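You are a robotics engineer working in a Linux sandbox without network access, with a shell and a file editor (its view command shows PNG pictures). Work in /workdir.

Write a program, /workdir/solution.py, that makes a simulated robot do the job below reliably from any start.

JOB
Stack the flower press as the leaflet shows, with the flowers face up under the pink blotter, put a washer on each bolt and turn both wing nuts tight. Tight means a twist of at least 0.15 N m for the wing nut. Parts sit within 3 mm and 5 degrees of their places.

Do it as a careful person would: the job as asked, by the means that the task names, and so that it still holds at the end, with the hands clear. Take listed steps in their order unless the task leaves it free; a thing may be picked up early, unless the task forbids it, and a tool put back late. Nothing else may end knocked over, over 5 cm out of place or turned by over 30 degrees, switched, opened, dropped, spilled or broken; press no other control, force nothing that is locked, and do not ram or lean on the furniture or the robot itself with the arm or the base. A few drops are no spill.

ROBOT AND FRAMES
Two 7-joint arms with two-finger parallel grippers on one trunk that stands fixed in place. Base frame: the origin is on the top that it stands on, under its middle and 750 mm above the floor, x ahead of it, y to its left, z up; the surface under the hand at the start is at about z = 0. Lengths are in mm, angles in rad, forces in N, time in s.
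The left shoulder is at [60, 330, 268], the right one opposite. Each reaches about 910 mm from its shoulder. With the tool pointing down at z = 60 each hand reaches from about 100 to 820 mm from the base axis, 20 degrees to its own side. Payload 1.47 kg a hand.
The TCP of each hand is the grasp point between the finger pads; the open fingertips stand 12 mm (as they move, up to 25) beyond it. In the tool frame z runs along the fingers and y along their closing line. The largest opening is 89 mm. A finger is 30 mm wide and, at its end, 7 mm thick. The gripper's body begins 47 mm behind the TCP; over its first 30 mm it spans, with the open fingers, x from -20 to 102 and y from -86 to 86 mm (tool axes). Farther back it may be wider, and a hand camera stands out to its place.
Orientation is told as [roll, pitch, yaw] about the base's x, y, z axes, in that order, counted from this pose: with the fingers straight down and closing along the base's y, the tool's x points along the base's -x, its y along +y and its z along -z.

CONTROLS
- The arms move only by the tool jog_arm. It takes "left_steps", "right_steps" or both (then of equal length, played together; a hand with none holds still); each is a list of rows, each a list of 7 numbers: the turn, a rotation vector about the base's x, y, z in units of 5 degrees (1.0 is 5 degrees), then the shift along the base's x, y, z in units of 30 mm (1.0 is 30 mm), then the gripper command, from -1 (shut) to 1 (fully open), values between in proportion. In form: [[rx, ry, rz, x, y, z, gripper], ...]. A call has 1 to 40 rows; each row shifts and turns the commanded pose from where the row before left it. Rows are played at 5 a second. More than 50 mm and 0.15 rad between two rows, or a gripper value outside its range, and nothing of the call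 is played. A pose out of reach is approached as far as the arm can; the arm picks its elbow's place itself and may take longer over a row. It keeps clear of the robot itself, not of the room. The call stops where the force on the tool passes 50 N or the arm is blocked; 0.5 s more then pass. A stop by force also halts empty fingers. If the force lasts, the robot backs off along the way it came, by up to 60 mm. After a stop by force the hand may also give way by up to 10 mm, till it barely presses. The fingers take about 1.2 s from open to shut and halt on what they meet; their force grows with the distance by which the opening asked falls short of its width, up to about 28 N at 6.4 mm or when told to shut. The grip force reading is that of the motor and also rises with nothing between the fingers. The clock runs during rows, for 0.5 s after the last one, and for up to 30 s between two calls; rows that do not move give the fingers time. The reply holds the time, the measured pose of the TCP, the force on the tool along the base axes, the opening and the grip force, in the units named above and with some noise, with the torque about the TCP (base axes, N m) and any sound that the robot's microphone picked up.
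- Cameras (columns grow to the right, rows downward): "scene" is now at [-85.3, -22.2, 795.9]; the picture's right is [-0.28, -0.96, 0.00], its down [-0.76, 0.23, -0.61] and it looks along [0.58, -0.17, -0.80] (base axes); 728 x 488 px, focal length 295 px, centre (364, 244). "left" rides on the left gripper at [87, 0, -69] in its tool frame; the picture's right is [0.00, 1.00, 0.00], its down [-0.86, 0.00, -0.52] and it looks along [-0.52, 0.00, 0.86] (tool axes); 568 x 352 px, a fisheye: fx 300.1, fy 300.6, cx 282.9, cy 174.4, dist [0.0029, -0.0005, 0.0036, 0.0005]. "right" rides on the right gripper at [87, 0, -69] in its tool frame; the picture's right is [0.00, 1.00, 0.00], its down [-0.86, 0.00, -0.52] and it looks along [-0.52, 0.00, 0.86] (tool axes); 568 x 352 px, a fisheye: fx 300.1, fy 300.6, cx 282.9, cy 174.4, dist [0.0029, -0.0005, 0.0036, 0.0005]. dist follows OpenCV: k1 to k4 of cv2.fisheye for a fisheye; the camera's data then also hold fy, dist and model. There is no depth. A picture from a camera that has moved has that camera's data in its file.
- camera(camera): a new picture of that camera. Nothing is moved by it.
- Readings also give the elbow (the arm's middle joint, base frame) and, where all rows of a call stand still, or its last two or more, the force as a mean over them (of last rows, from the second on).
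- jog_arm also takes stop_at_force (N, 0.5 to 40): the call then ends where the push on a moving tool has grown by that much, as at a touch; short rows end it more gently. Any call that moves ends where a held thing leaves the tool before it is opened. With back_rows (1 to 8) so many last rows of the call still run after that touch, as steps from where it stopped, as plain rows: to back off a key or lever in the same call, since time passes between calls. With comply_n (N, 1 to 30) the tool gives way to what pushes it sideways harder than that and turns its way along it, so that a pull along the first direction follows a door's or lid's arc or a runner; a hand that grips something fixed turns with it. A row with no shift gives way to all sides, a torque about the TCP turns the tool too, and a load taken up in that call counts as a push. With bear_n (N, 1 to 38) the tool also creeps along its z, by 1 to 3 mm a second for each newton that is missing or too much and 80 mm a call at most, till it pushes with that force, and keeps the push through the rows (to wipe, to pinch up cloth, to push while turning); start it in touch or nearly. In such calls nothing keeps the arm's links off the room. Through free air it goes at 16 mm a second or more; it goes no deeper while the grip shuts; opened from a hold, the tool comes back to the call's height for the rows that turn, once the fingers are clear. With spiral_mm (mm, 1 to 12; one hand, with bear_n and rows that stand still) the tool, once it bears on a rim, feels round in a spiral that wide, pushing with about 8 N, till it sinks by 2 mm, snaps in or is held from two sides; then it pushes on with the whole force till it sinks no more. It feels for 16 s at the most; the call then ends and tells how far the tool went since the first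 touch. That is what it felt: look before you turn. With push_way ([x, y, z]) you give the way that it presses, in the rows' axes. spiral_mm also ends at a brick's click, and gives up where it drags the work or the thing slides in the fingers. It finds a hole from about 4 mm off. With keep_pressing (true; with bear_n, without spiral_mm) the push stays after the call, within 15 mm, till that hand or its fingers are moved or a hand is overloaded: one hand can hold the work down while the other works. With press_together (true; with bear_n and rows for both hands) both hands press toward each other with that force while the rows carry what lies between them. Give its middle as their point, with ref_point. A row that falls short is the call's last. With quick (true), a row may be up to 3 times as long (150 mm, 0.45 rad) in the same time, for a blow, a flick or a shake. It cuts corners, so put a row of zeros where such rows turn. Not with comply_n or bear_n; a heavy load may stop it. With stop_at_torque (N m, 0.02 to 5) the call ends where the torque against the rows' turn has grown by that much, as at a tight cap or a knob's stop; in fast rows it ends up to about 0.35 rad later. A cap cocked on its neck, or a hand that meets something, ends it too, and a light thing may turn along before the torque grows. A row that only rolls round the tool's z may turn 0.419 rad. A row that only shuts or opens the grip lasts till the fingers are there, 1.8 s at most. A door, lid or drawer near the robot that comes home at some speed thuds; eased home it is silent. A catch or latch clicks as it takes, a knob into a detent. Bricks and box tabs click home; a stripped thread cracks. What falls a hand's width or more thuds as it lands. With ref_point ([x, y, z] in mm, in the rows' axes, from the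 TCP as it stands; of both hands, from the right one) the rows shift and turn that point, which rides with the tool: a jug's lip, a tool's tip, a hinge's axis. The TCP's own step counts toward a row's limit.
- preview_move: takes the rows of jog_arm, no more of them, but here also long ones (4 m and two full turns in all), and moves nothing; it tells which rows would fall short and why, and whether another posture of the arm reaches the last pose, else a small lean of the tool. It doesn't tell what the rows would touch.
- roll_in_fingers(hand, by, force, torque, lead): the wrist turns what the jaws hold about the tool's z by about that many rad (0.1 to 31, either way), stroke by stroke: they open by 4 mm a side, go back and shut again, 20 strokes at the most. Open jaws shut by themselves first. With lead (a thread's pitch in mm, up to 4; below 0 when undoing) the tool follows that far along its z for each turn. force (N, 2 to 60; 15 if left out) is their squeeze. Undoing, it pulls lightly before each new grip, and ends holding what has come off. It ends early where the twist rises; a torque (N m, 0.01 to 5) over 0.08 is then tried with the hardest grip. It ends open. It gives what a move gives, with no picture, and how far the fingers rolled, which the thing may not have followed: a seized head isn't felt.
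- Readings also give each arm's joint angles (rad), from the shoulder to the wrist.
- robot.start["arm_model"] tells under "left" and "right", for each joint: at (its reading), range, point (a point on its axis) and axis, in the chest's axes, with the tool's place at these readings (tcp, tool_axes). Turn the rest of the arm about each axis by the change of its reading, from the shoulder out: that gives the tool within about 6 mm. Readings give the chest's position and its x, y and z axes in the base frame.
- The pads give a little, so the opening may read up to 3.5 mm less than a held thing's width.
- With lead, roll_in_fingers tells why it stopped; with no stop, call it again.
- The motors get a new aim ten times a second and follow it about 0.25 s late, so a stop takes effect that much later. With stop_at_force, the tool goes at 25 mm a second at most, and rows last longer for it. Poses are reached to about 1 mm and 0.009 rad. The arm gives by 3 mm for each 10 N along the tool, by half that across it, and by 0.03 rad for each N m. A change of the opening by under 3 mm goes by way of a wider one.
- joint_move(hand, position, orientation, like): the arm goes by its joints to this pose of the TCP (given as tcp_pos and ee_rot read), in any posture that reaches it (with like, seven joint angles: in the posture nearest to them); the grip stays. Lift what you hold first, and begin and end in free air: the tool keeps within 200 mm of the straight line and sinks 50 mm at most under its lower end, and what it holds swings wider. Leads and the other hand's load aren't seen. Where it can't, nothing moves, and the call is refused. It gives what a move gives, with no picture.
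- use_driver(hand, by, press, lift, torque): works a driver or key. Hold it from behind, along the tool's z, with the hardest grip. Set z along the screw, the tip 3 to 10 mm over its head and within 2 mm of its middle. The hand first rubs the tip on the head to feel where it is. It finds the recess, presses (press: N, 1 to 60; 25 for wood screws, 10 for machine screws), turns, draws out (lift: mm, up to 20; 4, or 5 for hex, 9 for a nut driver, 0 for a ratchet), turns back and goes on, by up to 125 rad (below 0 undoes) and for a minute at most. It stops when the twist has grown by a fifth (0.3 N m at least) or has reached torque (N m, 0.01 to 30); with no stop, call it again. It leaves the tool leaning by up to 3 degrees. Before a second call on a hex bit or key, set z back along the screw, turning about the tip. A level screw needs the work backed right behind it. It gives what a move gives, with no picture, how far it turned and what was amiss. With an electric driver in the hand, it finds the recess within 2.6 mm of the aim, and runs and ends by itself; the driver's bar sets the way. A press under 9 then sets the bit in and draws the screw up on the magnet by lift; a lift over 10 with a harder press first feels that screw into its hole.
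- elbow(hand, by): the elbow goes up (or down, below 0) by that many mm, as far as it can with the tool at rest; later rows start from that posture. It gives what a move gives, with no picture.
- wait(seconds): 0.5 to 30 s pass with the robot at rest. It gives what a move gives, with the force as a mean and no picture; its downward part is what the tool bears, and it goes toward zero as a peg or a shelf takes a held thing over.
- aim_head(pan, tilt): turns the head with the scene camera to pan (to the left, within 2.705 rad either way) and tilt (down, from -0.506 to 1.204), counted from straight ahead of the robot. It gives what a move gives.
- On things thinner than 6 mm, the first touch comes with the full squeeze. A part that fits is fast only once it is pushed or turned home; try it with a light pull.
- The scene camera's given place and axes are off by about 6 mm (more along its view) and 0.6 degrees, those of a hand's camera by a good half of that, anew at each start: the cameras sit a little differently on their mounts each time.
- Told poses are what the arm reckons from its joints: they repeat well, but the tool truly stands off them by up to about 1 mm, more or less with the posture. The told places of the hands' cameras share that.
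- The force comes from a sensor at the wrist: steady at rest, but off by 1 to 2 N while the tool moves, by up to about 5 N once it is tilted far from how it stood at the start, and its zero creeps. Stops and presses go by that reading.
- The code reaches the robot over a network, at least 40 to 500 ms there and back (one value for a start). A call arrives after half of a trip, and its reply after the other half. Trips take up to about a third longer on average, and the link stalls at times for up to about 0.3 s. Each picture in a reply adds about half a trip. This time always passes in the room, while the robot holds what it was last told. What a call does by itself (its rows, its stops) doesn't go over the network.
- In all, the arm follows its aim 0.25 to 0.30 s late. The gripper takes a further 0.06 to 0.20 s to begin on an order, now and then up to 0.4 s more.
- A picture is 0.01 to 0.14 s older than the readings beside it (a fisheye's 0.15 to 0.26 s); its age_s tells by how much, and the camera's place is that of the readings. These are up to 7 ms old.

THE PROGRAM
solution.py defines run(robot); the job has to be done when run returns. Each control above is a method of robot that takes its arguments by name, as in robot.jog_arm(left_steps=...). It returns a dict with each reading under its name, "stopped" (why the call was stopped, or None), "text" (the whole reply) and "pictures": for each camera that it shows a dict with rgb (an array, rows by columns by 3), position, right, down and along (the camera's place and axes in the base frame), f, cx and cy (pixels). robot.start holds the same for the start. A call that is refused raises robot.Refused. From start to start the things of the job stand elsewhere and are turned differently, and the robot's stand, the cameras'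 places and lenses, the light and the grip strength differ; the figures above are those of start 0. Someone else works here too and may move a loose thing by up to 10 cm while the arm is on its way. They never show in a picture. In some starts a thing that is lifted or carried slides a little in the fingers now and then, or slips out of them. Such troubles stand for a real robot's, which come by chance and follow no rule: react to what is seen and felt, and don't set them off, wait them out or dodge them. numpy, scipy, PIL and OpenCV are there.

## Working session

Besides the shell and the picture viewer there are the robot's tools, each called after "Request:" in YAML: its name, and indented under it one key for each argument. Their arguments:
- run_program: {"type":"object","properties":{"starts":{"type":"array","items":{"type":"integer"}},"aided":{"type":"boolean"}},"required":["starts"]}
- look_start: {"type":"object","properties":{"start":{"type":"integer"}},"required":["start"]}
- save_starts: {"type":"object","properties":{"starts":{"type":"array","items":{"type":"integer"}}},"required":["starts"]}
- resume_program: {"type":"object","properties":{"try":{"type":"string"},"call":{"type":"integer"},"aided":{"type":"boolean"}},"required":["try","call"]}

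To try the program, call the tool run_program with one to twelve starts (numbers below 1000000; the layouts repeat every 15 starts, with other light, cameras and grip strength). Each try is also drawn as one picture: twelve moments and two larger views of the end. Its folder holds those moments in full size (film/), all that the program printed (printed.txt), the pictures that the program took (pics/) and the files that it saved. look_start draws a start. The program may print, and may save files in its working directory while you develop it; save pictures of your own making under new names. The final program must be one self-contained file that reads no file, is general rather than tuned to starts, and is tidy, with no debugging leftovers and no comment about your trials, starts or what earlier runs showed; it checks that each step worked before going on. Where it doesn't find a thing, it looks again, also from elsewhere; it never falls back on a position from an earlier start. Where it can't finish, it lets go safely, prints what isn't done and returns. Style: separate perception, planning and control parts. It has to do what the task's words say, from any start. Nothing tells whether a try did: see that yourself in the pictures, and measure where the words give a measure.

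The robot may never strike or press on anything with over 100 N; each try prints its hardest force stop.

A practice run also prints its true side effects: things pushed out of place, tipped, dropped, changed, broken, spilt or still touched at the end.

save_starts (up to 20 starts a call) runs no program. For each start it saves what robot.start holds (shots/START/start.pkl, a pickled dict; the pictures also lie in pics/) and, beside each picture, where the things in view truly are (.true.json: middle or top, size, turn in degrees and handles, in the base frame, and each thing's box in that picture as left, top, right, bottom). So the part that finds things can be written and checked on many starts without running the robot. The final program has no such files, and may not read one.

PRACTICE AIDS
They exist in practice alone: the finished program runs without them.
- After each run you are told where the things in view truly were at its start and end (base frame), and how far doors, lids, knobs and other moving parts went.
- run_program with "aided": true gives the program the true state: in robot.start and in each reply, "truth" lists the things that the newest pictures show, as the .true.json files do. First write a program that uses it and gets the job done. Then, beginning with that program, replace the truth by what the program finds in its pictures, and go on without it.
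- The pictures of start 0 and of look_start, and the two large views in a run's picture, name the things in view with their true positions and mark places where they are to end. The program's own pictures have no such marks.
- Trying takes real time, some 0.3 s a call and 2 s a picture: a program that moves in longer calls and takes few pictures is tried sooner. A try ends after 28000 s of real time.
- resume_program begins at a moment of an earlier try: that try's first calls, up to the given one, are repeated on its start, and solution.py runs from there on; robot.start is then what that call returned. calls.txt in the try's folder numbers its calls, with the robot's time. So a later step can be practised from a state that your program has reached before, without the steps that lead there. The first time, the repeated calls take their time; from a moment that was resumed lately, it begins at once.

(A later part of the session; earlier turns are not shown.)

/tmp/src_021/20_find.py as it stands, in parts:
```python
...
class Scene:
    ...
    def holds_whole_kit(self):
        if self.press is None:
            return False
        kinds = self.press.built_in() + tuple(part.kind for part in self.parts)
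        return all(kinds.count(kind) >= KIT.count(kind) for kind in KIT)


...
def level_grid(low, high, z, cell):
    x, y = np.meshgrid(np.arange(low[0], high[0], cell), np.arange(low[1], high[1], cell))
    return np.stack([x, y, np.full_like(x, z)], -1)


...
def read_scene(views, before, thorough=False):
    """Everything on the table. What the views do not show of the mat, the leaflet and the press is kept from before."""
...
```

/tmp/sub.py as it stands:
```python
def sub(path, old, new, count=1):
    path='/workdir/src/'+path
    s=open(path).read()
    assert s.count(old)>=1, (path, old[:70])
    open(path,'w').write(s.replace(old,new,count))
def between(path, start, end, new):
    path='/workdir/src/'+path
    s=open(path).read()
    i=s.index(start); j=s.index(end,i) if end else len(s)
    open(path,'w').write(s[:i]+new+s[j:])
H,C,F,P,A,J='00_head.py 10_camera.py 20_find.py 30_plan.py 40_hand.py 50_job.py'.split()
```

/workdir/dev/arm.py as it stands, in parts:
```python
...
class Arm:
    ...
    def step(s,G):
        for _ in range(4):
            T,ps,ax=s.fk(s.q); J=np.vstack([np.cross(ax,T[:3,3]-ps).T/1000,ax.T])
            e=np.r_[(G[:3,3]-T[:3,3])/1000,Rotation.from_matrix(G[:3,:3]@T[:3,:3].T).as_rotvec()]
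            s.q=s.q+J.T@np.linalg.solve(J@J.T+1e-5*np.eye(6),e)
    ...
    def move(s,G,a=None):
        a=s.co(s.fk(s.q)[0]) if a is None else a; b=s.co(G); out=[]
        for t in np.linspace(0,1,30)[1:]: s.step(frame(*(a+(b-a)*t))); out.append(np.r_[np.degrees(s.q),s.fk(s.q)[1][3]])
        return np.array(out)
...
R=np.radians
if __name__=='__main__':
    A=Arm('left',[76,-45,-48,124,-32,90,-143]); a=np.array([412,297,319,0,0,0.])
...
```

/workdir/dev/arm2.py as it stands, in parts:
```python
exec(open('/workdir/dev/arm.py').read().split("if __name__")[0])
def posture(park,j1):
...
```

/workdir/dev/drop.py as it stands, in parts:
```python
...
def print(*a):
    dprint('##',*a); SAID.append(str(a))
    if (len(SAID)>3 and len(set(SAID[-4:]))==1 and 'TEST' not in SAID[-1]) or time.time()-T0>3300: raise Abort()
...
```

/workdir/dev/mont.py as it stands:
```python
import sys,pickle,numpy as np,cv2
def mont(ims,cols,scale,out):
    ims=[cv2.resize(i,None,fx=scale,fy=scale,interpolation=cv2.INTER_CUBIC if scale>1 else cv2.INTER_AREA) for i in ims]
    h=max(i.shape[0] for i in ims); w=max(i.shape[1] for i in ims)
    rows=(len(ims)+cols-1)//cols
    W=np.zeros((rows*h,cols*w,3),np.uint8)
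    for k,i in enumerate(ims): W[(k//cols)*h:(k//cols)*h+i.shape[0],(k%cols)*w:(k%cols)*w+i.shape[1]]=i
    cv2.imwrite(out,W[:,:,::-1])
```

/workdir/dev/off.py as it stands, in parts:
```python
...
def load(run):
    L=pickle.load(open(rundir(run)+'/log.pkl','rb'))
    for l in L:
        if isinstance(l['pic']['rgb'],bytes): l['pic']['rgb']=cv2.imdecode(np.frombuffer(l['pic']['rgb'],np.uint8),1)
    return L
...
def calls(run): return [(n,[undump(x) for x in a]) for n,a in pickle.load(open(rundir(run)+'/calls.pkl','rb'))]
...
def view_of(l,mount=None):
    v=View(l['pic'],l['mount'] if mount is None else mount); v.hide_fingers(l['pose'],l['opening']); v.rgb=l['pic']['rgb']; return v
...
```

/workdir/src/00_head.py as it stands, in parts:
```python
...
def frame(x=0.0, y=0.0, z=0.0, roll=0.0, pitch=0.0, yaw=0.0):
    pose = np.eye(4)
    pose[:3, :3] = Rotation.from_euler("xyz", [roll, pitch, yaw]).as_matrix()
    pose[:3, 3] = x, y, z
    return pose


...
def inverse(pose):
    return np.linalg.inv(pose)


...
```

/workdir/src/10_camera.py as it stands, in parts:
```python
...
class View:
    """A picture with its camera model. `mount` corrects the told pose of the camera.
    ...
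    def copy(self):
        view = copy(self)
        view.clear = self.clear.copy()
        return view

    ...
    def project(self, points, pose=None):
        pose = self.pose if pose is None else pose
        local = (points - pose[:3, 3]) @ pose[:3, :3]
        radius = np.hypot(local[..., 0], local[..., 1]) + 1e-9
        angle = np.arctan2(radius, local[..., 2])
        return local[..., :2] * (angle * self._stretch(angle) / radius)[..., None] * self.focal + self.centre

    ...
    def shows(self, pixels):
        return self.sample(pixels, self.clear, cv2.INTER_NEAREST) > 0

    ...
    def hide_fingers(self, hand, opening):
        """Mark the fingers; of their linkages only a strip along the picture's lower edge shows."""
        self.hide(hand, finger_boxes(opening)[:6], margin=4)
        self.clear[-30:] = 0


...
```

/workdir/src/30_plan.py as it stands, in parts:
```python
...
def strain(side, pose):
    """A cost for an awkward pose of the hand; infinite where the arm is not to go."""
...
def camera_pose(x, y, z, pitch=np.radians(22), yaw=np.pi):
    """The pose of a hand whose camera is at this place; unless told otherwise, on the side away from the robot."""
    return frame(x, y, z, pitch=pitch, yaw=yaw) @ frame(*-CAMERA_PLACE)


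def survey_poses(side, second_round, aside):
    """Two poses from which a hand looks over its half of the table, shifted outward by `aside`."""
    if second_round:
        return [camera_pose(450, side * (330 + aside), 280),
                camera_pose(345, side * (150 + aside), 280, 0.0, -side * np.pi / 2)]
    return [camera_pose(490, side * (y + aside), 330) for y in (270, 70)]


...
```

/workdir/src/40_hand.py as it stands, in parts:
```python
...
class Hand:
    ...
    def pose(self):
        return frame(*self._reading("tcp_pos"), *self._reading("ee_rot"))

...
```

View /tmp/a.png

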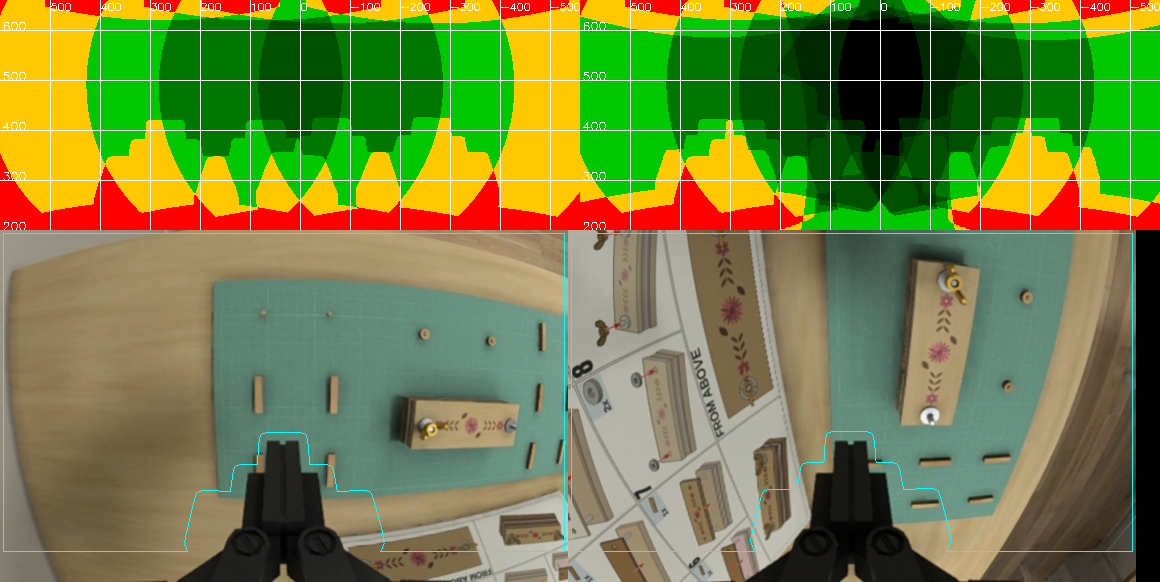

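```bash
cd /workdir && python - <<'E'
exec(open('/tmp/sub.py').read())
sub(P,'''        return [camera_pose(450, side * (330 + aside), 280),
                camera_pose(345, side * (150 + aside), 280, 0.0, -side * np.pi / 2)]
''','''        return [camera_pose(x, side * (y + aside), 280, np.radians(pitch), -side * np.pi / 2)
                for x, y, pitch in ((385, 385, 10), (345, 150, 0))]
''')
E
cat > /tmp/t2.py <<'E'
exec(open('/workdir/dev/arm.py').read().split("if __name__")[0])
run='021_start106'
L=load(run); C=calls(run)
l=L[C[104][1][0][2]]
def synth(pose):
    v=View(l['pic'],l['mount']); v.pose=pose@inverse(l['pose'])@v.pose; v.hide_fingers(pose,0); return v
g=level_grid((200,-560),(660,600),7.0,2.0)
def cov(vs):
    c=0
    for v in vs:
        px=v.project(g); d=np.linalg.norm(g-v.eye,axis=-1)
        m=cv2.erode(v.shows(px).astype(np.uint8),np.ones((13,13),np.uint8))
        c=c+m*(d<480)
    return c
pal=np.array([[0,0,255],[0,200,255],[0,200,0],[0,120,0],[0,80,0],[0,60,0],[0,40,0],[0,0,0],[0,0,0]],np.uint8)
ims=[]
for aside in (0,-35,25):
    views=[synth(p) for r in (0,1) for s in (1,-1) for p in survey_poses(s,r,aside)]
    ims.append([pal[cov(v)].transpose(1,0,2)[::-1,::-1].copy() for v in (views[:4],views)])
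    for name,s in (('left',1),('right',-1)):
        for r in (0,1):
            A=Arm(name,[27,-30,-22,131,-12,77,10]); 
            A.step(frame(400,s*340,300,yaw=np.pi))
            for p in survey_poses(s,r,aside): print(aside,name,r,P(p),'strain %.1f'%strain(s,p),np.round(A.move(p)[-1]).astype(int).tolist())
for im in sum(ims,[]):
    for x in range(200,661,100): cv2.line(im,(0,(660-x)//2),(580,(660-x)//2),(255,255,255)); cv2.putText(im,str(x),(2,(660-x)//2),0,0.4,(255,255,255))
    for y in range(-500,501,100): cv2.line(im,((600-y)//2,0),((600-y)//2,230),(255,255,255)); cv2.putText(im,str(y),((600-y)//2,10),0,0.35,(255,255,255))
cv2.imwrite('/tmp/a.png',np.vstack([np.hstack(i) for i in ims]))
E
python /tmp/t2.py
```

```text
0 left 0 (435.2 270.0 233.4 | 0.0 22.0 180.0) strain inf [25, -34, -14, 153, -20, 40, 25, -44, 394, 540]
0 left 0 (435.2 70.0 233.4 | 0.0 22.0 180.0) strain 1.3 [33, -14, 6, 136, -19, 41, 52, 41, 335, 565]
0 left 1 (385.0 311.3 196.9 | 0.0 10.0 -90.0) strain 1.8 [8, -25, 1, 147, -11, 61, 105, -17, 339, 555]
0 left 1 (345.0 63.0 211.0 | 0.0 0.0 -90.0) strain 2.7 [22, -15, 20, 134, 6, 60, 128, 28, 324, 564]
0 right 0 (435.2 -270.0 233.4 | 0.0 22.0 180.0) strain inf [25, -34, -14, 153, -20, 40, 25, -44, -394, 539]
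0 right 0 (435.2 -70.0 233.4 | 0.0 22.0 180.0) strain 1.3 [33, -14, 6, 136, -19, 41, 52, 41, -335, 565]
0 right 1 (385.0 -311.3 196.9 | -0.0 10.0 90.0) strain 1.8 [8, -25, 1, 147, -11, 61, 105, -17, -339, 555]
0 right 1 (345.0 -63.0 211.0 | 0.0 0.0 90.0) strain 2.7 [22, -15, 20, 134, 6, 60, 128, 28, -324, 564]
-35 left 0 (435.2 235.0 233.4 | 0.0 22.0 180.0) strain 1.2 [27, -31, -10, 152, -19, 40, 30, -32, 388, 545]
-35 left 0 (435.2 35.0 233.4 | 0.0 22.0 180.0) strain 1.4 [34, -9, 9, 132, -20, 43, 56, 59, 321, 566]
-35 left 1 (385.0 276.3 196.9 | 0.0 10.0 -90.0) strain 2.0 [10, -24, 5, 145, -9, 61, 109, -9, 338, 557]
-35 left 1 (345.0 28.0 211.0 | 0.0 0.0 -90.0) strain 2.8 [23, -10, 22, 130, 4, 59, 133, 50, 313, 565]
-35 right 0 (435.2 -235.0 233.4 | 0.0 22.0 180.0) strain 1.2 [27, -31, -10, 152, -19, 40, 30, -32, -388, 545]
-35 right 0 (435.2 -35.0 233.4 | 0.0 22.0 180.0) strain 1.4 [34, -9, 9, 132, -20, 43, 56, 59, -321, 566]
-35 right 1 (385.0 -276.3 196.9 | -0.0 10.0 90.0) strain 2.0 [10, -24, 5, 145, -9, 61, 109, -9, -338, 557]
-35 right 1 (345.0 -28.0 211.0 | 0.0 0.0 90.0) strain 2.8 [23, -10, 22, 130, 4, 60, 133, 49, -313, 565]
25 left 0 (435.2 295.0 233.4 | 0.0 22.0 180.0) strain inf [24, -35, -17, 154, -20, 40, 21, -51, 397, 536]
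25 left 0 (435.2 95.0 233.4 | 0.0 22.0 180.0) strain 1.3 [32, -17, 4, 140, -18, 41, 49, 29, 345, 564]
25 left 1 (385.0 336.3 196.9 | 0.0 10.0 -90.0) strain 1.7 [6, -26, -1, 147, -12, 60, 101, -21, 340, 554]
25 left 1 (345.0 88.0 211.0 | 0.0 0.0 -90.0) strain 2.6 [22, -18, 17, 137, 6, 60, 125, 13, 331, 562]
25 right 0 (435.2 -295.0 233.4 | 0.0 22.0 180.0) strain inf [24, -35, -17, 154, -20, 40, 21, -51, -397, 536]
25 right 0 (435.2 -95.0 233.4 | 0.0 22.0 180.0) strain 1.3 [32, -17, 4, 139, -18, 41, 49, 29, -345, 564]
25 right 1 (385.0 -336.3 196.9 | -0.0 10.0 90.0) strain 1.7 [6, -26, -1, 147, -12, 60, 101, -21, -340, 554]
25 right 1 (345.0 -88.0 211.0 | 0.0 0.0 90.0) strain 2.6 [22, -18, 17, 137, 6, 60, 125, 13, -331, 562]
```

View /tmp/a.png

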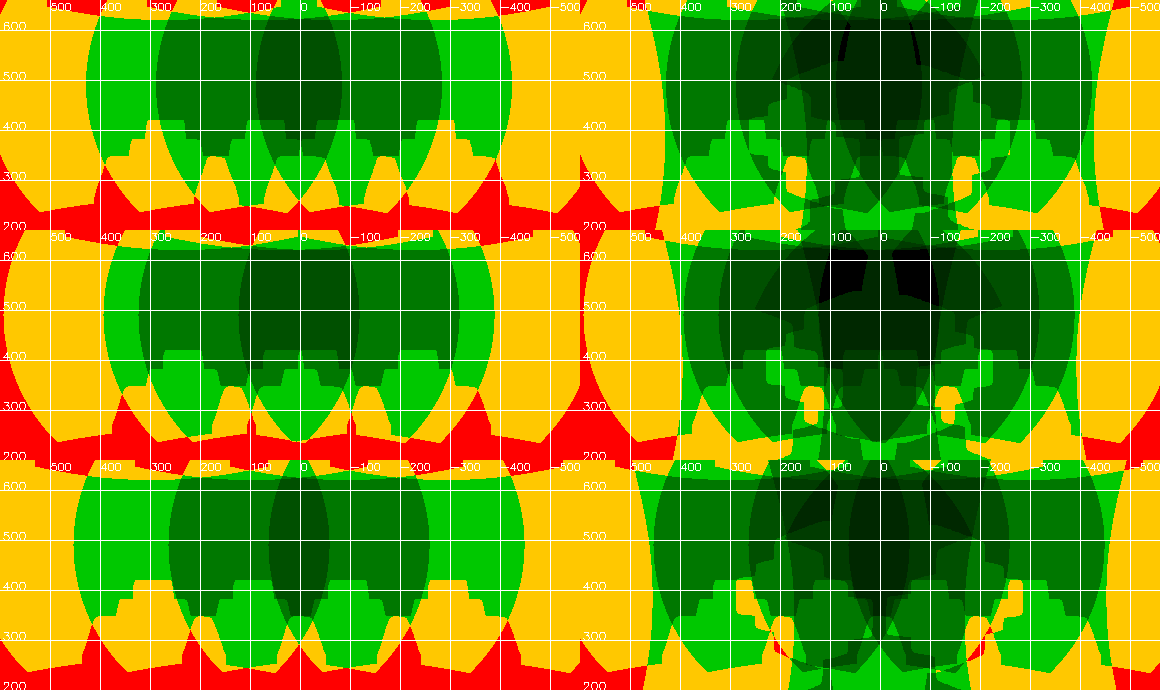

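```bash
cd /workdir && python - <<'E'
import glob,re
for d in sorted(glob.glob('/workdir/runs/0[12]*')):
    try: t=open(d+'/out.txt').read()
    except: continue
    leaf=[tuple(float(x) for x in m) for m in re.findall(r'leaf \(([-\d.]+) ([-\d.]+) [^|]*\| [^ ]+ [^ ]+ ([-\d.]+)',t)]
    J=[(int(j),h,p) for h,p,j in re.findall(r'\n   \. \d+ ([lr]) n\d+ \(([^)]*)\).* J1 ([-\d]+)',t)]
    r=[x for x in J if x[1]=='r']; l=[x for x in J if x[1]=='l']
    if len(leaf)>2 and r and l and (min(r)[0]<10 or min(l)[0]<8): print(d[-12:],'r',min(r)[0],min(r)[2],'l',min(l)[0],leaf[1],leaf[-1])
E
```

```text
s/015_start1 r -31 399.2 -340.8 298.4 | 0.0 0.0 179.9 l -13 (274.5, -4.0, 3.0) (272.5, 2.0, 4.0)
s/015_start3 r -22 399.5 -339.9 298.1 | 0.1 0.0 -179.9 l 9 (280.5, 56.0, 1.0) (272.0, 34.0, 0.0)
/016_start10 r 2 462.6 10.8 210.1 | 0.4 59.2 -88.8 l 2 (262.9, 20.0, 2.0) (265.0, 24.0, 2.0)
s/016_start4 r -89 500.9 -104.6 210.3 | 2.3 53.4 -145.0 l 17 (295.6, 10.0, -2.0) (297.4, 10.0, -2.0)
/017_start33 r 8 365.6 -285.5 209.9 | 2.0 -0.6 89.7 l 16 (270.9, 38.0, 0.0) (268.9, 38.0, 0.0)
/018_start55 r -60 540.1 -42.3 209.8 | 2.4 57.6 -97.7 l 16 (266.8, 20.0, 2.0) (264.1, 16.0, 1.0)
/019_start61 r 17 459.7 -38.1 103.3 | -0.0 0.1 -12.8 l -10 (276.9, -4.0, 2.0) (272.7, -6.0, 3.0)
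/019_start63 r -8 500.8 -179.4 46.1 | 1.2 60.0 -119.3 l 18 (271.8, 36.0, -1.0) (271.9, 40.0, 0.0)
/019_start64 r 5 444.7 -230.8 103.3 | 0.0 0.0 -32.6 l 16 (296.4, 8.0, -2.0) (294.3, 8.0, -2.0)
/019_start74 r 6 490.8 -90.2 210.0 | 0.9 59.6 -21.2 l 23 (295.1, -44.0, 2.0) (299.6, -41.9, 3.0)
/020_start78 r 18 423.4 -329.1 183.6 | -0.3 22.0 179.9 l -15 (272.8, 38.0, 0.0) (280.4, 28.0, -3.0)
/020_start81 r 15 457.0 -143.4 103.5 | -0.1 -0.1 -22.4 l -14 (273.7, -2.0, -2.0) (275.7, 0.0, -2.0)
/020_start86 r -5 508.5 -124.6 98.9 | -0.3 58.2 -105.8 l 18 (278.0, -25.9, 5.0) (273.9, -27.8, 6.0)
021_start106 r 18 422.0 -331.5 183.9 | -0.3 21.5 179.9 l -4 (273.8, -6.0, 3.0) (273.9, -6.0, 3.0)
021_start107 r 6 465.0 -152.6 103.0 | -0.1 -0.2 -24.2 l 12 (280.0, -36.0, -2.0) (282.5, -34.0, -2.0)
021_start109 r -1 361.8 -143.9 83.0 | 0.0 -0.1 86.2 l 14 (298.0, 16.0, -2.0) (297.9, 14.0, -2.0)
021_start115 r 4 455.5 11.4 210.5 | -0.2 60.0 -87.7 l 3 (263.9, 22.0, 2.0) (267.9, 24.0, 2.0)
```

```bash
cd /workdir && cat > dev/reg.py <<'E'
exec(open('/workdir/dev/off.py').read())
import re
for d in sorted(sum([glob.glob(f'/workdir/runs/{r}*') for r in sys.argv[2:]],[]))[int(sys.argv[1])::2]:
    run=d.split('/')[-1]; L=load(run); C=calls(run); txt=open(d+'/out.txt').read(); done=0
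    for i,(n,a) in enumerate(C):
        if n!='read_scene' or done>=5: continue
        done+=1
        m=re.search(r' > read_scene #%d (.*?) cpu'%i,txt,re.S)[1]
        old=[(k.strip(),float(x),float(y)) for k,x,y in re.findall(r'\n      ([a-zA-Z ]+) \(([-\d.]+) ([-\d.]+)',m)]
        s=read_scene([view_of(L[k]) for k in a[0]],a[1],*a[2:])
        new=[('PRESS' if isinstance(p,Press) else p.kind,round(p.pose[0,3]),round(p.pose[1,3]),round(p.score,2)) for p in [s.press]+s.parts if p]
        same=lambda p,q:p[0]==q[0] and np.hypot(p[1]-q[1],p[2]-q[2])<14
        print(run,i,len(a[0]),'whole' if s.holds_whole_kit() else 'PART',re.search(r'leaf (\S+ \S+)',m)[1],'->',P(s.leaflet)[:13],'lost',[p for p in old if not any(same(p,q) for q in new)],'new',[q for q in new if not any(same(p,q) for p in old)],flush=True)
E
export OMP_NUM_THREADS=1; (timeout 550 python dev/reg.py 0 021_ > /tmp/r0.txt 2>&1 & timeout 550 python dev/reg.py 1 021_ > /tmp/r1.txt 2>&1; wait); sort /tmp/r0.txt /tmp/r1.txt | cut -c1-200
```

```text
021_start105 0 4 PART (270.6 64.0 -> (271.7 60.0 0 lost [] new []
021_start105 3 4 whole (271.8 58.0 -> (270.8 62.0 0 lost [] new []
021_start106 0 4 whole (277.9 -4.0 -> (277.8 0.0 0. lost [] new []
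021_start106 103 4 whole (272.0 -6.0 -> (273.9 -4.0 0 lost [] new [('nut', 296, 243, 0.8)]
021_start106 104 8 whole (276.0 -6.0 -> (275.9 -4.0 0 lost [] new [('nut', 296, 243, 0.8)]
021_start106 3 4 whole (273.8 -6.0 -> (273.7 -4.0 0 lost [] new [('nut', 296, 240, 0.79)]
021_start106 4 8 whole (276.0 -6.0 -> (275.9 -4.0 0 lost [] new [('nut', 296, 240, 0.79)]
021_start107 0 4 PART (283.1 -30.0 -> (282.6 -30.0  lost [] new []
021_start107 10 4 whole (280.2 -36.0 -> (280.3 -34.0  lost [] new []
021_start107 132 4 whole (282.5 -34.0 -> (281.1 -32.0  lost [] new []
021_start107 3 4 whole (280.0 -36.0 -> (280.7 -32.0  lost [] new []
021_start107 9 4 whole (282.2 -36.0 -> (280.2 -34.0  lost [] new []
021_start108 0 4 whole (270.6 34.0 -> (270.6 40.0 0 lost [] new []
021_start108 3 4 whole (273.0 36.0 -> (272.4 40.0 0 lost [] new []
021_start109 0 4 whole (301.3 12.0 -> (299.4 14.0 0 lost [] new []
021_start109 126 4 whole (297.9 14.0 -> (295.9 14.0 0 lost [] new []
021_start109 3 4 whole (298.0 16.0 -> (295.9 14.0 0 lost [] new []
021_start110 0 4 PART (277.5 -14.0 -> (275.7 -10.0  lost [] new []
021_start110 3 4 whole (277.3 -10.0 -> (275.4 -8.0 0 lost [] new []
021_start111 0 4 PART (274.2 14.0 -> (280.3 -4.0 0 lost [] new []
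021_start111 3 4 whole (274.5 2.0 -> (274.4 -2.0 0 lost [] new []
021_start112 0 4 PART (274.5 -40.0 -> (275.2 -34.0  lost [] new []
021_start112 3 4 whole (267.3 -46.0 -> (268.1 -42.0  lost [] new []
021_start112 85 4 whole (267.9 -40.0 -> (268.0 -42.0  lost [] new []
021_start112 93 4 whole (265.3 -42.0 -> (266.1 -42.0  lost [] new []
021_start113 0 4 PART (281.2 10.0 -> (283.0 14.0 0 lost [] new []
021_start113 3 4 whole (281.2 0.0 -> (280.7 10.0 0 lost [('nut', 273.4, 333.5)] new [('nut', 260, 351, 0.71)]
021_start114 0 4 PART (285.1 -26.0 -> (284.6 -32.0  lost [] new []
021_start114 3 4 whole (282.4 -42.0 -> (281.5 -34.0  lost [] new []
021_start115 0 4 PART (265.4 33.9 -> (267.4 33.9 0 lost [] new []
021_start115 10 4 whole (267.9 24.0 -> (263.9 24.0 0 lost [] new []
021_start115 3 4 whole (263.9 22.0 -> (263.8 24.0 0 lost [] new []
021_start115 9 4 whole (265.6 28.0 -> (263.8 24.0 0 lost [] new []
021_start116 0 4 whole (281.7 -25.9 -> (281.5 -23.9  lost [] new []
021_start116 11 4 whole (274.5 -33.9 -> (274.5 -33.9  lost [] new []
021_start116 18 4 PART (274.7 -35.9 -> (274.6 -33.9  lost [] new []
021_start116 3 4 whole (276.3 -29.9 -> (274.7 -33.9  lost [] new []
021_start116 9 4 whole (274.5 -31.9 -> (274.7 -33.9  lost [] new []
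```

```bash
cd /workdir && for s in 116 107 115 112; do echo "--- $s"; grep -B5 -A1 "^## .*\(slipped\|left the tool\)" runs/021_start$s/out.txt | grep -v "pic " | cut -c1-215; done
```

```text
--- 116
   . 120 r n9 (486.3 -90.0 32.0 | 0.1 -0.1 -80.3) w64.5/65.0 F[-0.4, -0.1, -0.1] Tz0.00 J1 27 ey -257 ['advance', 'close_on'] {'stop_at_force': 4.0}  
   . 122 r n2 (486.2 -90.0 32.2 | 0.2 -0.2 -80.3) w52.0/45.0 F[-0.7, 0.0, 0.1] Tz-0.02 J1 27 ey -257 ['set_opening', 'close_on']   
   . 124 r n4 (486.1 -90.1 42.3 | 0.1 -0.1 -80.3) w52.0/45.0 F[-0.4, 0.1, -1.3] Tz-0.02 J1 27 ey -260 ['lift', 'close_on']   
 > plan_put_downs #7 [[0.56, (438.7 -64.8 31.7 | 0.2 -0.2 -85.2)], [0.76, (433.7 -65.2 31.7 | 0.2 -0.2 -85.2)], [0.77, (443.7 -64.4 31.7 | 0.2 -0.2 -85.2)]] cpu 0.2
   . 127 r n7 (439.7 -63.7 45.2 | 0.9 -0.3 -85.4) w44.5/45.0 F[-0.6, -0.3, 1.3] Tz-0.01 J1 31 ey -258 ['put_down', 'place_base']  stopped in row 7 (right hand): the held thing left the tool; the commanded pose is no
## Trouble with placing the base: the base slipped out of the fingers.
   . 129 r n6 (440.2 -63.5 129.8 | 0.8 -0.3 -85.3) w44.5/45.0 F[-0.5, 0.0, 0.0] Tz-0.01 J1 30 ey -284 ['lift', 'let_go']   
--
   . 223 r n4 (398.5 -264.9 43.5 | 0.2 -0.1 -85.3) w50.0/45.5 F[-0.3, -0.2, -0.2] Tz-0.01 J1 44 ey -326 ['lift', 'close_on']   
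   . 225 r n2 (398.5 -264.9 68.7 | 0.2 -0.1 -85.3) w50.0/45.5 F[-0.3, -0.2, -0.5] Tz-0.01 J1 43 ey -346 ['lift', 'fetch']   
 > fit_held #16 spacer (399.2 -264.6 51.2 | 0.0 0.0 94.6) s0.86 cpu 0.0
   . 227 r n11 (466.9 -98.0 93.9 | 0.1 -0.1 -84.6) w45.5/45.5 F[-1.2, 2.1, 0.4] Tz-0.01 J1 54 ey -256 ['travel', 'sight_bolts']  stopped in row 8 (right hand): the held thing left the tool; the commanded pose is now
## Trouble with layer 1, the spacer: the spacer slipped out of the fingers.
   . 228 r n3 (466.6 -100.7 129.8 | 0.1 -0.2 -84.9) w45.5/45.5 F[-0.4, -0.3, -0.2] Tz0.00 J1 54 ey -274 ['lift', 'let_go']   
--
   . 337 r n2 (474.8 -154.1 91.6 | -41.8 -11.7 -78.1) w48.8/42.8 F[-0.1, -0.3, -0.1] Tz-0.01 J1 24 ey -235 ['lift', 'fetch']   
 > fit_held #23 None cpu 0.7
 > plan_put_downs #24 [[9.46, (399.1 -287.1 39.9 | 11.5 -7.1 -89.2)], [10.04, (398.6 -241.1 39.9 | 11.5 -7.1 90.8)], [11.64, (400.1 -287.7 43.9 | 7.6 -4.7 -88.7)]] cpu 0.0
   . 340 r n17 (460.5 -183.0 131.7 | -30.8 -10.6 -80.4) w42.0/42.8 F[0.0, -1.0, 0.5] Tz-0.07 J1 23 ey -266 ['put_down', 'fetch']  stopped in row 6 (right hand): the held thing left the tool; the commanded pose is no
## Trouble with layer 1, the spacer: the spacer slipped out of the fingers.
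   . 342 r n4 (459.7 -181.6 209.5 | -31.0 -10.6 -80.2) w42.0/42.8 F[-0.2, -0.4, -0.1] Tz-0.03 J1 22 ey -273 ['lift', 'park']   
--
 > fit_held #44 flower blotter (366.2 124.4 50.2 | 0.0 -0.0 94.8) s0.92 cpu 0.0
   . 475 l n11 (400.5 -83.5 92.0 | -0.2 0.2 95.2) w50.0/45.5 F[0.3, 0.0, 0.0] Tz-0.02 J1 52 ey 206 ['travel', 'sight_bolts']   
 > fit_held #45 flower blotter (400.9 -83.6 69.1 | -0.0 0.0 95.2) s0.94 cpu 0.9
   . 478 l n9 (450.7 3.1 92.5 | -0.3 0.1 95.6) w45.2/45.5 F[1.4, 2.0, 0.1] Tz-0.01 J1 43 ey 237 ['travel', 'sight_bolts']  stopped in row 6 (left hand): the held thing left the tool; the commanded pose is now the  
## Trouble with layer 2, the flower blotter: the flower blotter slipped out of the fingers.
   . 480 l n3 (448.0 -0.8 129.7 | -0.2 0.2 95.2) w45.2/45.5 F[0.3, 0.0, -0.1] Tz-0.02 J1 43 ey 248 ['lift', 'let_go']   
--
   . 535 r n12 (395.7 -20.9 42.9 | 13.3 7.9 -114.8) w53.5/53.5 F[0.6, -0.7, 0.5] Tz0.03 J1 43 ey -252 ['advance', 'close_on'] {'stop_at_force': 2.5} stopped in row 3 (right hand): the force on the tool changed by as
   . 536 r n1 (395.5 -20.9 42.8 | 13.2 7.9 -114.8) w53.5/53.5 F[0.6, -0.1, 0.6] Tz0.04 J1 43 ey -252 ['lift', 'close_on']   
   . 537 r n2 (395.1 -21.2 44.3 | 13.1 7.7 -114.9) w50.0/45.5 F[-0.2, -1.2, 2.6] Tz0.03 J1 43 ey -253 ['set_opening', 'close_on']   
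   . 538 r n4 (394.6 -20.8 53.2 | 12.9 7.7 -114.9) w50.0/45.5 F[0.0, -0.5, -0.7] Tz0.01 J1 42 ey -258 ['lift', 'close_on']   
   . 540 r n2 (394.4 -20.9 78.3 | 12.9 7.8 -114.9) w44.8/45.5 F[-0.1, -0.6, -0.6] Tz0.01 J1 41 ey -272 ['lift', 'fetch']   
## Trouble with layer 2, the flower blotter: the flower blotter slipped out of the fingers.
   . 541 r n4 (394.6 -21.0 78.2 | 12.9 7.8 -114.9) w44.8/45.5 F[-0.1, -0.2, 0.0] Tz0.00 J1 41 ey -272 ['lift', 'let_go']  stopped in row 1 (right hand): the held thing left the tool; the commanded pose is now the 
## Letting go: the right hand was stopped in row 1 (right hand): the held thing left the tool; the commanded pose is now the measured one.
   . 543 r n4 (394.4 -20.9 130.3 | 12.9 7.8 -114.9) w44.8/45.5 F[-0.1, -0.7, -0.6] Tz0.02 J1 41 ey -296 ['lift', 'let_go_in_place']   
--- 107
   . 120 r n8 (411.8 -13.1 32.3 | 0.3 -0.6 -160.1) w65.1/65.0 F[0.2, -0.2, -0.2] Tz0.02 J1 40 ey -233 ['advance', 'close_on'] {'stop_at_force': 4.0}  
   . 122 r n2 (411.5 -13.1 32.2 | 0.3 -0.6 -160.1) w51.9/45.0 F[0.2, -0.1, -0.1] Tz0.02 J1 40 ey -233 ['set_opening', 'close_on']   
   . 123 r n4 (411.3 -13.2 42.1 | 0.3 -0.6 -160.1) w51.9/45.0 F[0.4, -0.2, -1.2] Tz0.01 J1 40 ey -237 ['lift', 'close_on']   
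 > plan_put_downs #7 [[0.52, (436.3 -45.0 32.2 | 0.3 -0.6 -86.5)], [0.71, (431.3 -45.3 32.2 | 0.3 -0.6 -86.5)], [0.72, (441.3 -44.7 32.2 | 0.3 -0.6 -86.5)]] cpu 0.3
   . 128 r n14 (438.5 -44.7 45.4 | 0.0 -0.6 -86.0) w45.3/45.0 F[0.0, -0.8, 1.0] Tz0.03 J1 25 ey -260 ['put_down', 'place_base']  stopped in row 14 (right hand): the held thing left the tool; the commanded pose is no
## Trouble with placing the base: the base slipped out of the fingers.
   . 129 r n6 (438.7 -45.0 130.0 | 0.2 -0.6 -86.1) w45.3/45.0 F[0.1, -0.5, -0.5] Tz0.01 J1 24 ey -281 ['lift', 'let_go']   
--- 115
   . 119 l n9 (426.4 48.3 32.3 | -0.1 0.1 -168.9) w65.3/65.0 F[-0.3, 0.0, 0.2] Tz0.00 J1 41 ey 240 ['advance', 'close_on'] {'stop_at_force': 4.0}  
   . 121 l n2 (426.3 48.4 32.5 | -0.1 0.2 -168.9) w52.1/45.0 F[-0.7, 0.2, 1.2] Tz0.02 J1 41 ey 240 ['set_opening', 'close_on']   
   . 123 l n4 (426.2 48.5 42.2 | -0.1 0.1 -168.9) w52.1/45.0 F[0.1, -0.2, -1.0] Tz0.00 J1 41 ey 244 ['lift', 'close_on']   
 > plan_put_downs #7 [[7.13, (452.6 84.6 33.0 | -0.1 0.2 92.1)], [7.23, (453.0 74.6 33.0 | -0.1 0.2 92.1)], [7.27, (452.2 94.5 33.0 | -0.1 0.2 92.1)]] cpu 0.3
   . 125 l n17 (435.8 62.5 59.6 | -0.1 0.3 153.8) w44.9/45.0 F[0.4, 0.2, 0.1] Tz0.00 J1 34 ey 260 ['put_down', 'place_base']  stopped in row 8 (left hand): the held thing left the tool; the commanded pose is now the
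## Trouble with placing the base: the base slipped out of the fingers.
   . 127 l n5 (435.4 62.2 130.2 | 0.0 0.4 153.8) w44.9/45.0 F[-0.1, -0.1, 0.2] Tz0.00 J1 34 ey 284 ['lift', 'let_go']   
--- 112
   . 571 l n4 (487.3 26.4 44.9 | 0.1 0.1 -169.2) w31.6/26.0 F[0.4, -0.4, -0.3] Tz0.00 J1 42 ey 220 ['lift', 'close_on']   
   . 572 l n2 (487.1 26.6 70.3 | 0.1 0.1 -169.2) w31.6/26.0 F[0.4, -0.4, -0.4] Tz0.02 J1 42 ey 228 ['lift', 'fetch']   
 > fit_held #89 nut (492.1 28.0 42.9 | -0.0 0.0 100.1) s0.92 cpu 0.1
   . 575 l n14 (462.6 -3.4 100.8 | 0.3 -0.3 -130.6) w29.1/26.0 F[-0.4, -0.5, 0.1] Tz0.00 J1 50 ey 226 ['travel', 'sight_bolts']  stopped in row 8 (left hand): the held thing left the tool; the commanded pose is now 
## Trouble with starting the left nut: the left hand was stopped in row 8 (left hand): the held thing left the tool; the commanded pose is now the measured one.
   . 576 l n2 (463.2 -2.6 129.5 | 0.3 -0.3 -130.5) w26.4/26.0 F[0.2, -0.5, 0.0] Tz0.00 J1 50 ey 235 ['lift', 'let_go']   
## Letting go: the nut slipped out of the fingers.
   . 578 l n1 (463.3 -2.6 130.2 | 0.3 -0.3 -130.5) w26.4/26.0 F[0.1, -0.2, 0.2] Tz0.00 J1 50 ey 235 ['lift', 'let_go_in_place']   
```

```bash
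cd /workdir && wc -l src/*.py && cat src/40_hand.py
```

```text
   191 src/00_head.py
   341 src/10_camera.py
   586 src/20_find.py
   445 src/30_plan.py
   151 src/40_hand.py
   494 src/50_job.py
  2208 total


# ======================================================================================================================
# Control: one arm with its gripper and camera
# ======================================================================================================================

TURN_UNIT, SHIFT_UNIT, FULL_OPENING, MAX_ROWS = np.radians(5), 30.0, 89.0, 40
FREE_HEIGHT = 210.0
REST_PLACE, REST_JOINTS = (400.0, 340.0, 300.0), np.radians([27, -30, -22, 131, -12, 77, 10])


class Hand:
    """Moves one hand along straight lines and keeps track of its commanded and its measured pose.

    `load` is the part between the fingers, with its pose in the hand's frame.
    """

    def __init__(self, robot, name):
        self.robot, self.name = robot, name
        self.side = 1 if name == "left" else -1
        self.mount = np.eye(4)
        self.reply = robot.start
        self.aim = coordinates(self.side, self.pose)
        self.asked_opening = min(self.opening, FULL_OPENING)
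        self.load = None
        self.resting = False

    def _reading(self, what):
        return self.reply[f"{self.name}_{what}"]

    @property
    def pose(self):
        return frame(*self._reading("tcp_pos"), *self._reading("ee_rot"))

    @property
    def opening(self):
        return float(self._reading("width"))

    @property
    def twist(self):
        """The torque with which the work resists a clockwise turn."""
        return float(self._reading("torque")[2])

    @property
    def load_pose(self):
        return self.pose @ self.load.pose

    def grips(self):
        return self.opening > self.asked_opening + 1.5

    def _stations(self, poses, step, turn):
        stations = [self.aim]
        for pose in poses:
            goal = coordinates(self.side, pose)
            way = goal - stations[-1]
            count = int(np.ceil(max(np.linalg.norm(way[:3]) / step, np.abs(way[3:]).sum() / turn, 1e-6)))
            stations += list(np.linspace(stations[-1], goal, count + 1)[1:])
        return [station + np.pad(unfolding(self.side, frame(*station)), (0, 4)) for station in stations[1:]]

    def _rows(self, stations):
        command = float(np.clip(2 * self.asked_opening / FULL_OPENING - 1, -1, 1))
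        rows = []
        for last, station in zip([self.aim, *stations], stations):
            turn = Rotation.from_euler("xyz", station[3:]) * Rotation.from_euler("xyz", last[3:]).inv()
            rows.append([*(turn.as_rotvec() / TURN_UNIT), *((station[:3] - last[:3]) / SHIFT_UNIT), command])
        return {f"{self.name}_steps": np.array(rows).tolist()}

    def _play(self, stations, **options):
        """Send one row for each station. Returns whether the stop asked for was met; any other stop is trouble."""
        self.resting = False
        for first in range(0, len(stations), MAX_ROWS):
            some = stations[first:first + MAX_ROWS]
            self.reply = self.robot.jog_arm(**self._rows(some), **options)
            stopped = self.reply["stopped"]
            self.aim = coordinates(self.side, self.pose) if stopped else some[-1].copy()
            if "bear_n" in options:
                self.aim[2] = self.pose[2, 3]
            if self.load and not self.grips():
                kind, self.load = self.load.kind, None
                raise Trouble(f"the {kind} slipped out of the fingers")
            if stopped and not any(option.startswith("stop_at") for option in options):
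                raise Trouble(f"the {self.name} hand was {stopped}")
            if stopped:
                return True
        return False

    def can_reach(self, *poses):
        stations = self._stations(poses, 150.0, 0.6)
        return "fall short" not in self.robot.preview_move(**self._rows(stations))["text"]

    def move(self, *poses, step=35.0, turn=0.14, rest=2, **options):
        """Go through the poses in steps of at most this length and turn. Returns whether a stop asked for was met."""
        stations = self._stations(poses, step, turn)
        if self._play(stations + stations[-1:] * rest, **options):
            return True
        if np.linalg.norm(self.pose[:3, 3] - self.aim[:3]) > 10:
            self.aim = coordinates(self.side, self.pose)
            raise Trouble(f"the {self.name} hand did not get to its place")
        return False

    def settle(self, pose, tolerance=0.45, tries=3):
        """Correct the commanded pose till the measured one agrees with this one."""
        for _ in range(tries):
            miss = coordinates(self.side, pose) - coordinates(self.side, self.pose)
            if np.hypot(*miss[:2]) < tolerance and abs(miss[5]) * BOLT_X < 1.5 * tolerance:
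                return
            miss[3:5] = 0
            self._play([self.aim + 0.8 * miss])

    def advance(self, distance, force, step, way=-UP):
        """Go straight on till the push has grown by `force`. Returns whether something was touched."""
        return self.move(shifted(frame(*self.aim), *(way * distance)), step=step, rest=0, stop_at_force=force)

    def lift(self, distance, step=15.0):
        self.move(shifted(frame(*self.aim), dz=distance), step=step, rest=0)

    def turn_about(self, point, angle, step, **options):
        """Turn about the vertical through a point. Returns whether a stop asked for was met."""
        angles = np.linspace(0, angle, int(np.ceil(abs(angle) / step)) + 1)[1:]
        start = frame(*self.aim)
        return self.move(*(turned(start, point, UP * angle) for angle in angles), turn=2 * step, rest=0, **options)

    def set_opening(self, opening):
        self.asked_opening = opening
        self._play([self.aim] * 2)

    def release(self, room=12.0):
        self.load = None
        self.set_opening(min(self.opening + room, FULL_OPENING))

    def pause(self):
        self.reply = self.robot.wait(seconds=0.5)

    def park(self):
        """Go up, then by the joints to the side, in a posture that keeps shoulder and elbow off the things around."""
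        if self.resting:
            return
        if self.aim[2] < FREE_HEIGHT - 10:
            self.lift(FREE_HEIGHT - self.aim[2], step=25.0)
        x, y, z = REST_PLACE
        self.reply = self.robot.joint_move(hand=self.name, position=[x, self.side * y, z],
                                           orientation=[0, 0, self.side * np.pi], like=REST_JOINTS.tolist())
        self.aim = coordinates(self.side, self.pose)
        self.resting = True

    def look(self, screen=None):
        self.reply = {**self.reply, **self.robot.camera(camera=self.name)}
        view = View(self.reply["pictures"][self.name], self.mount)
        view.hide_fingers(self.pose, self.opening)
        view.screen = screen
        return view
```

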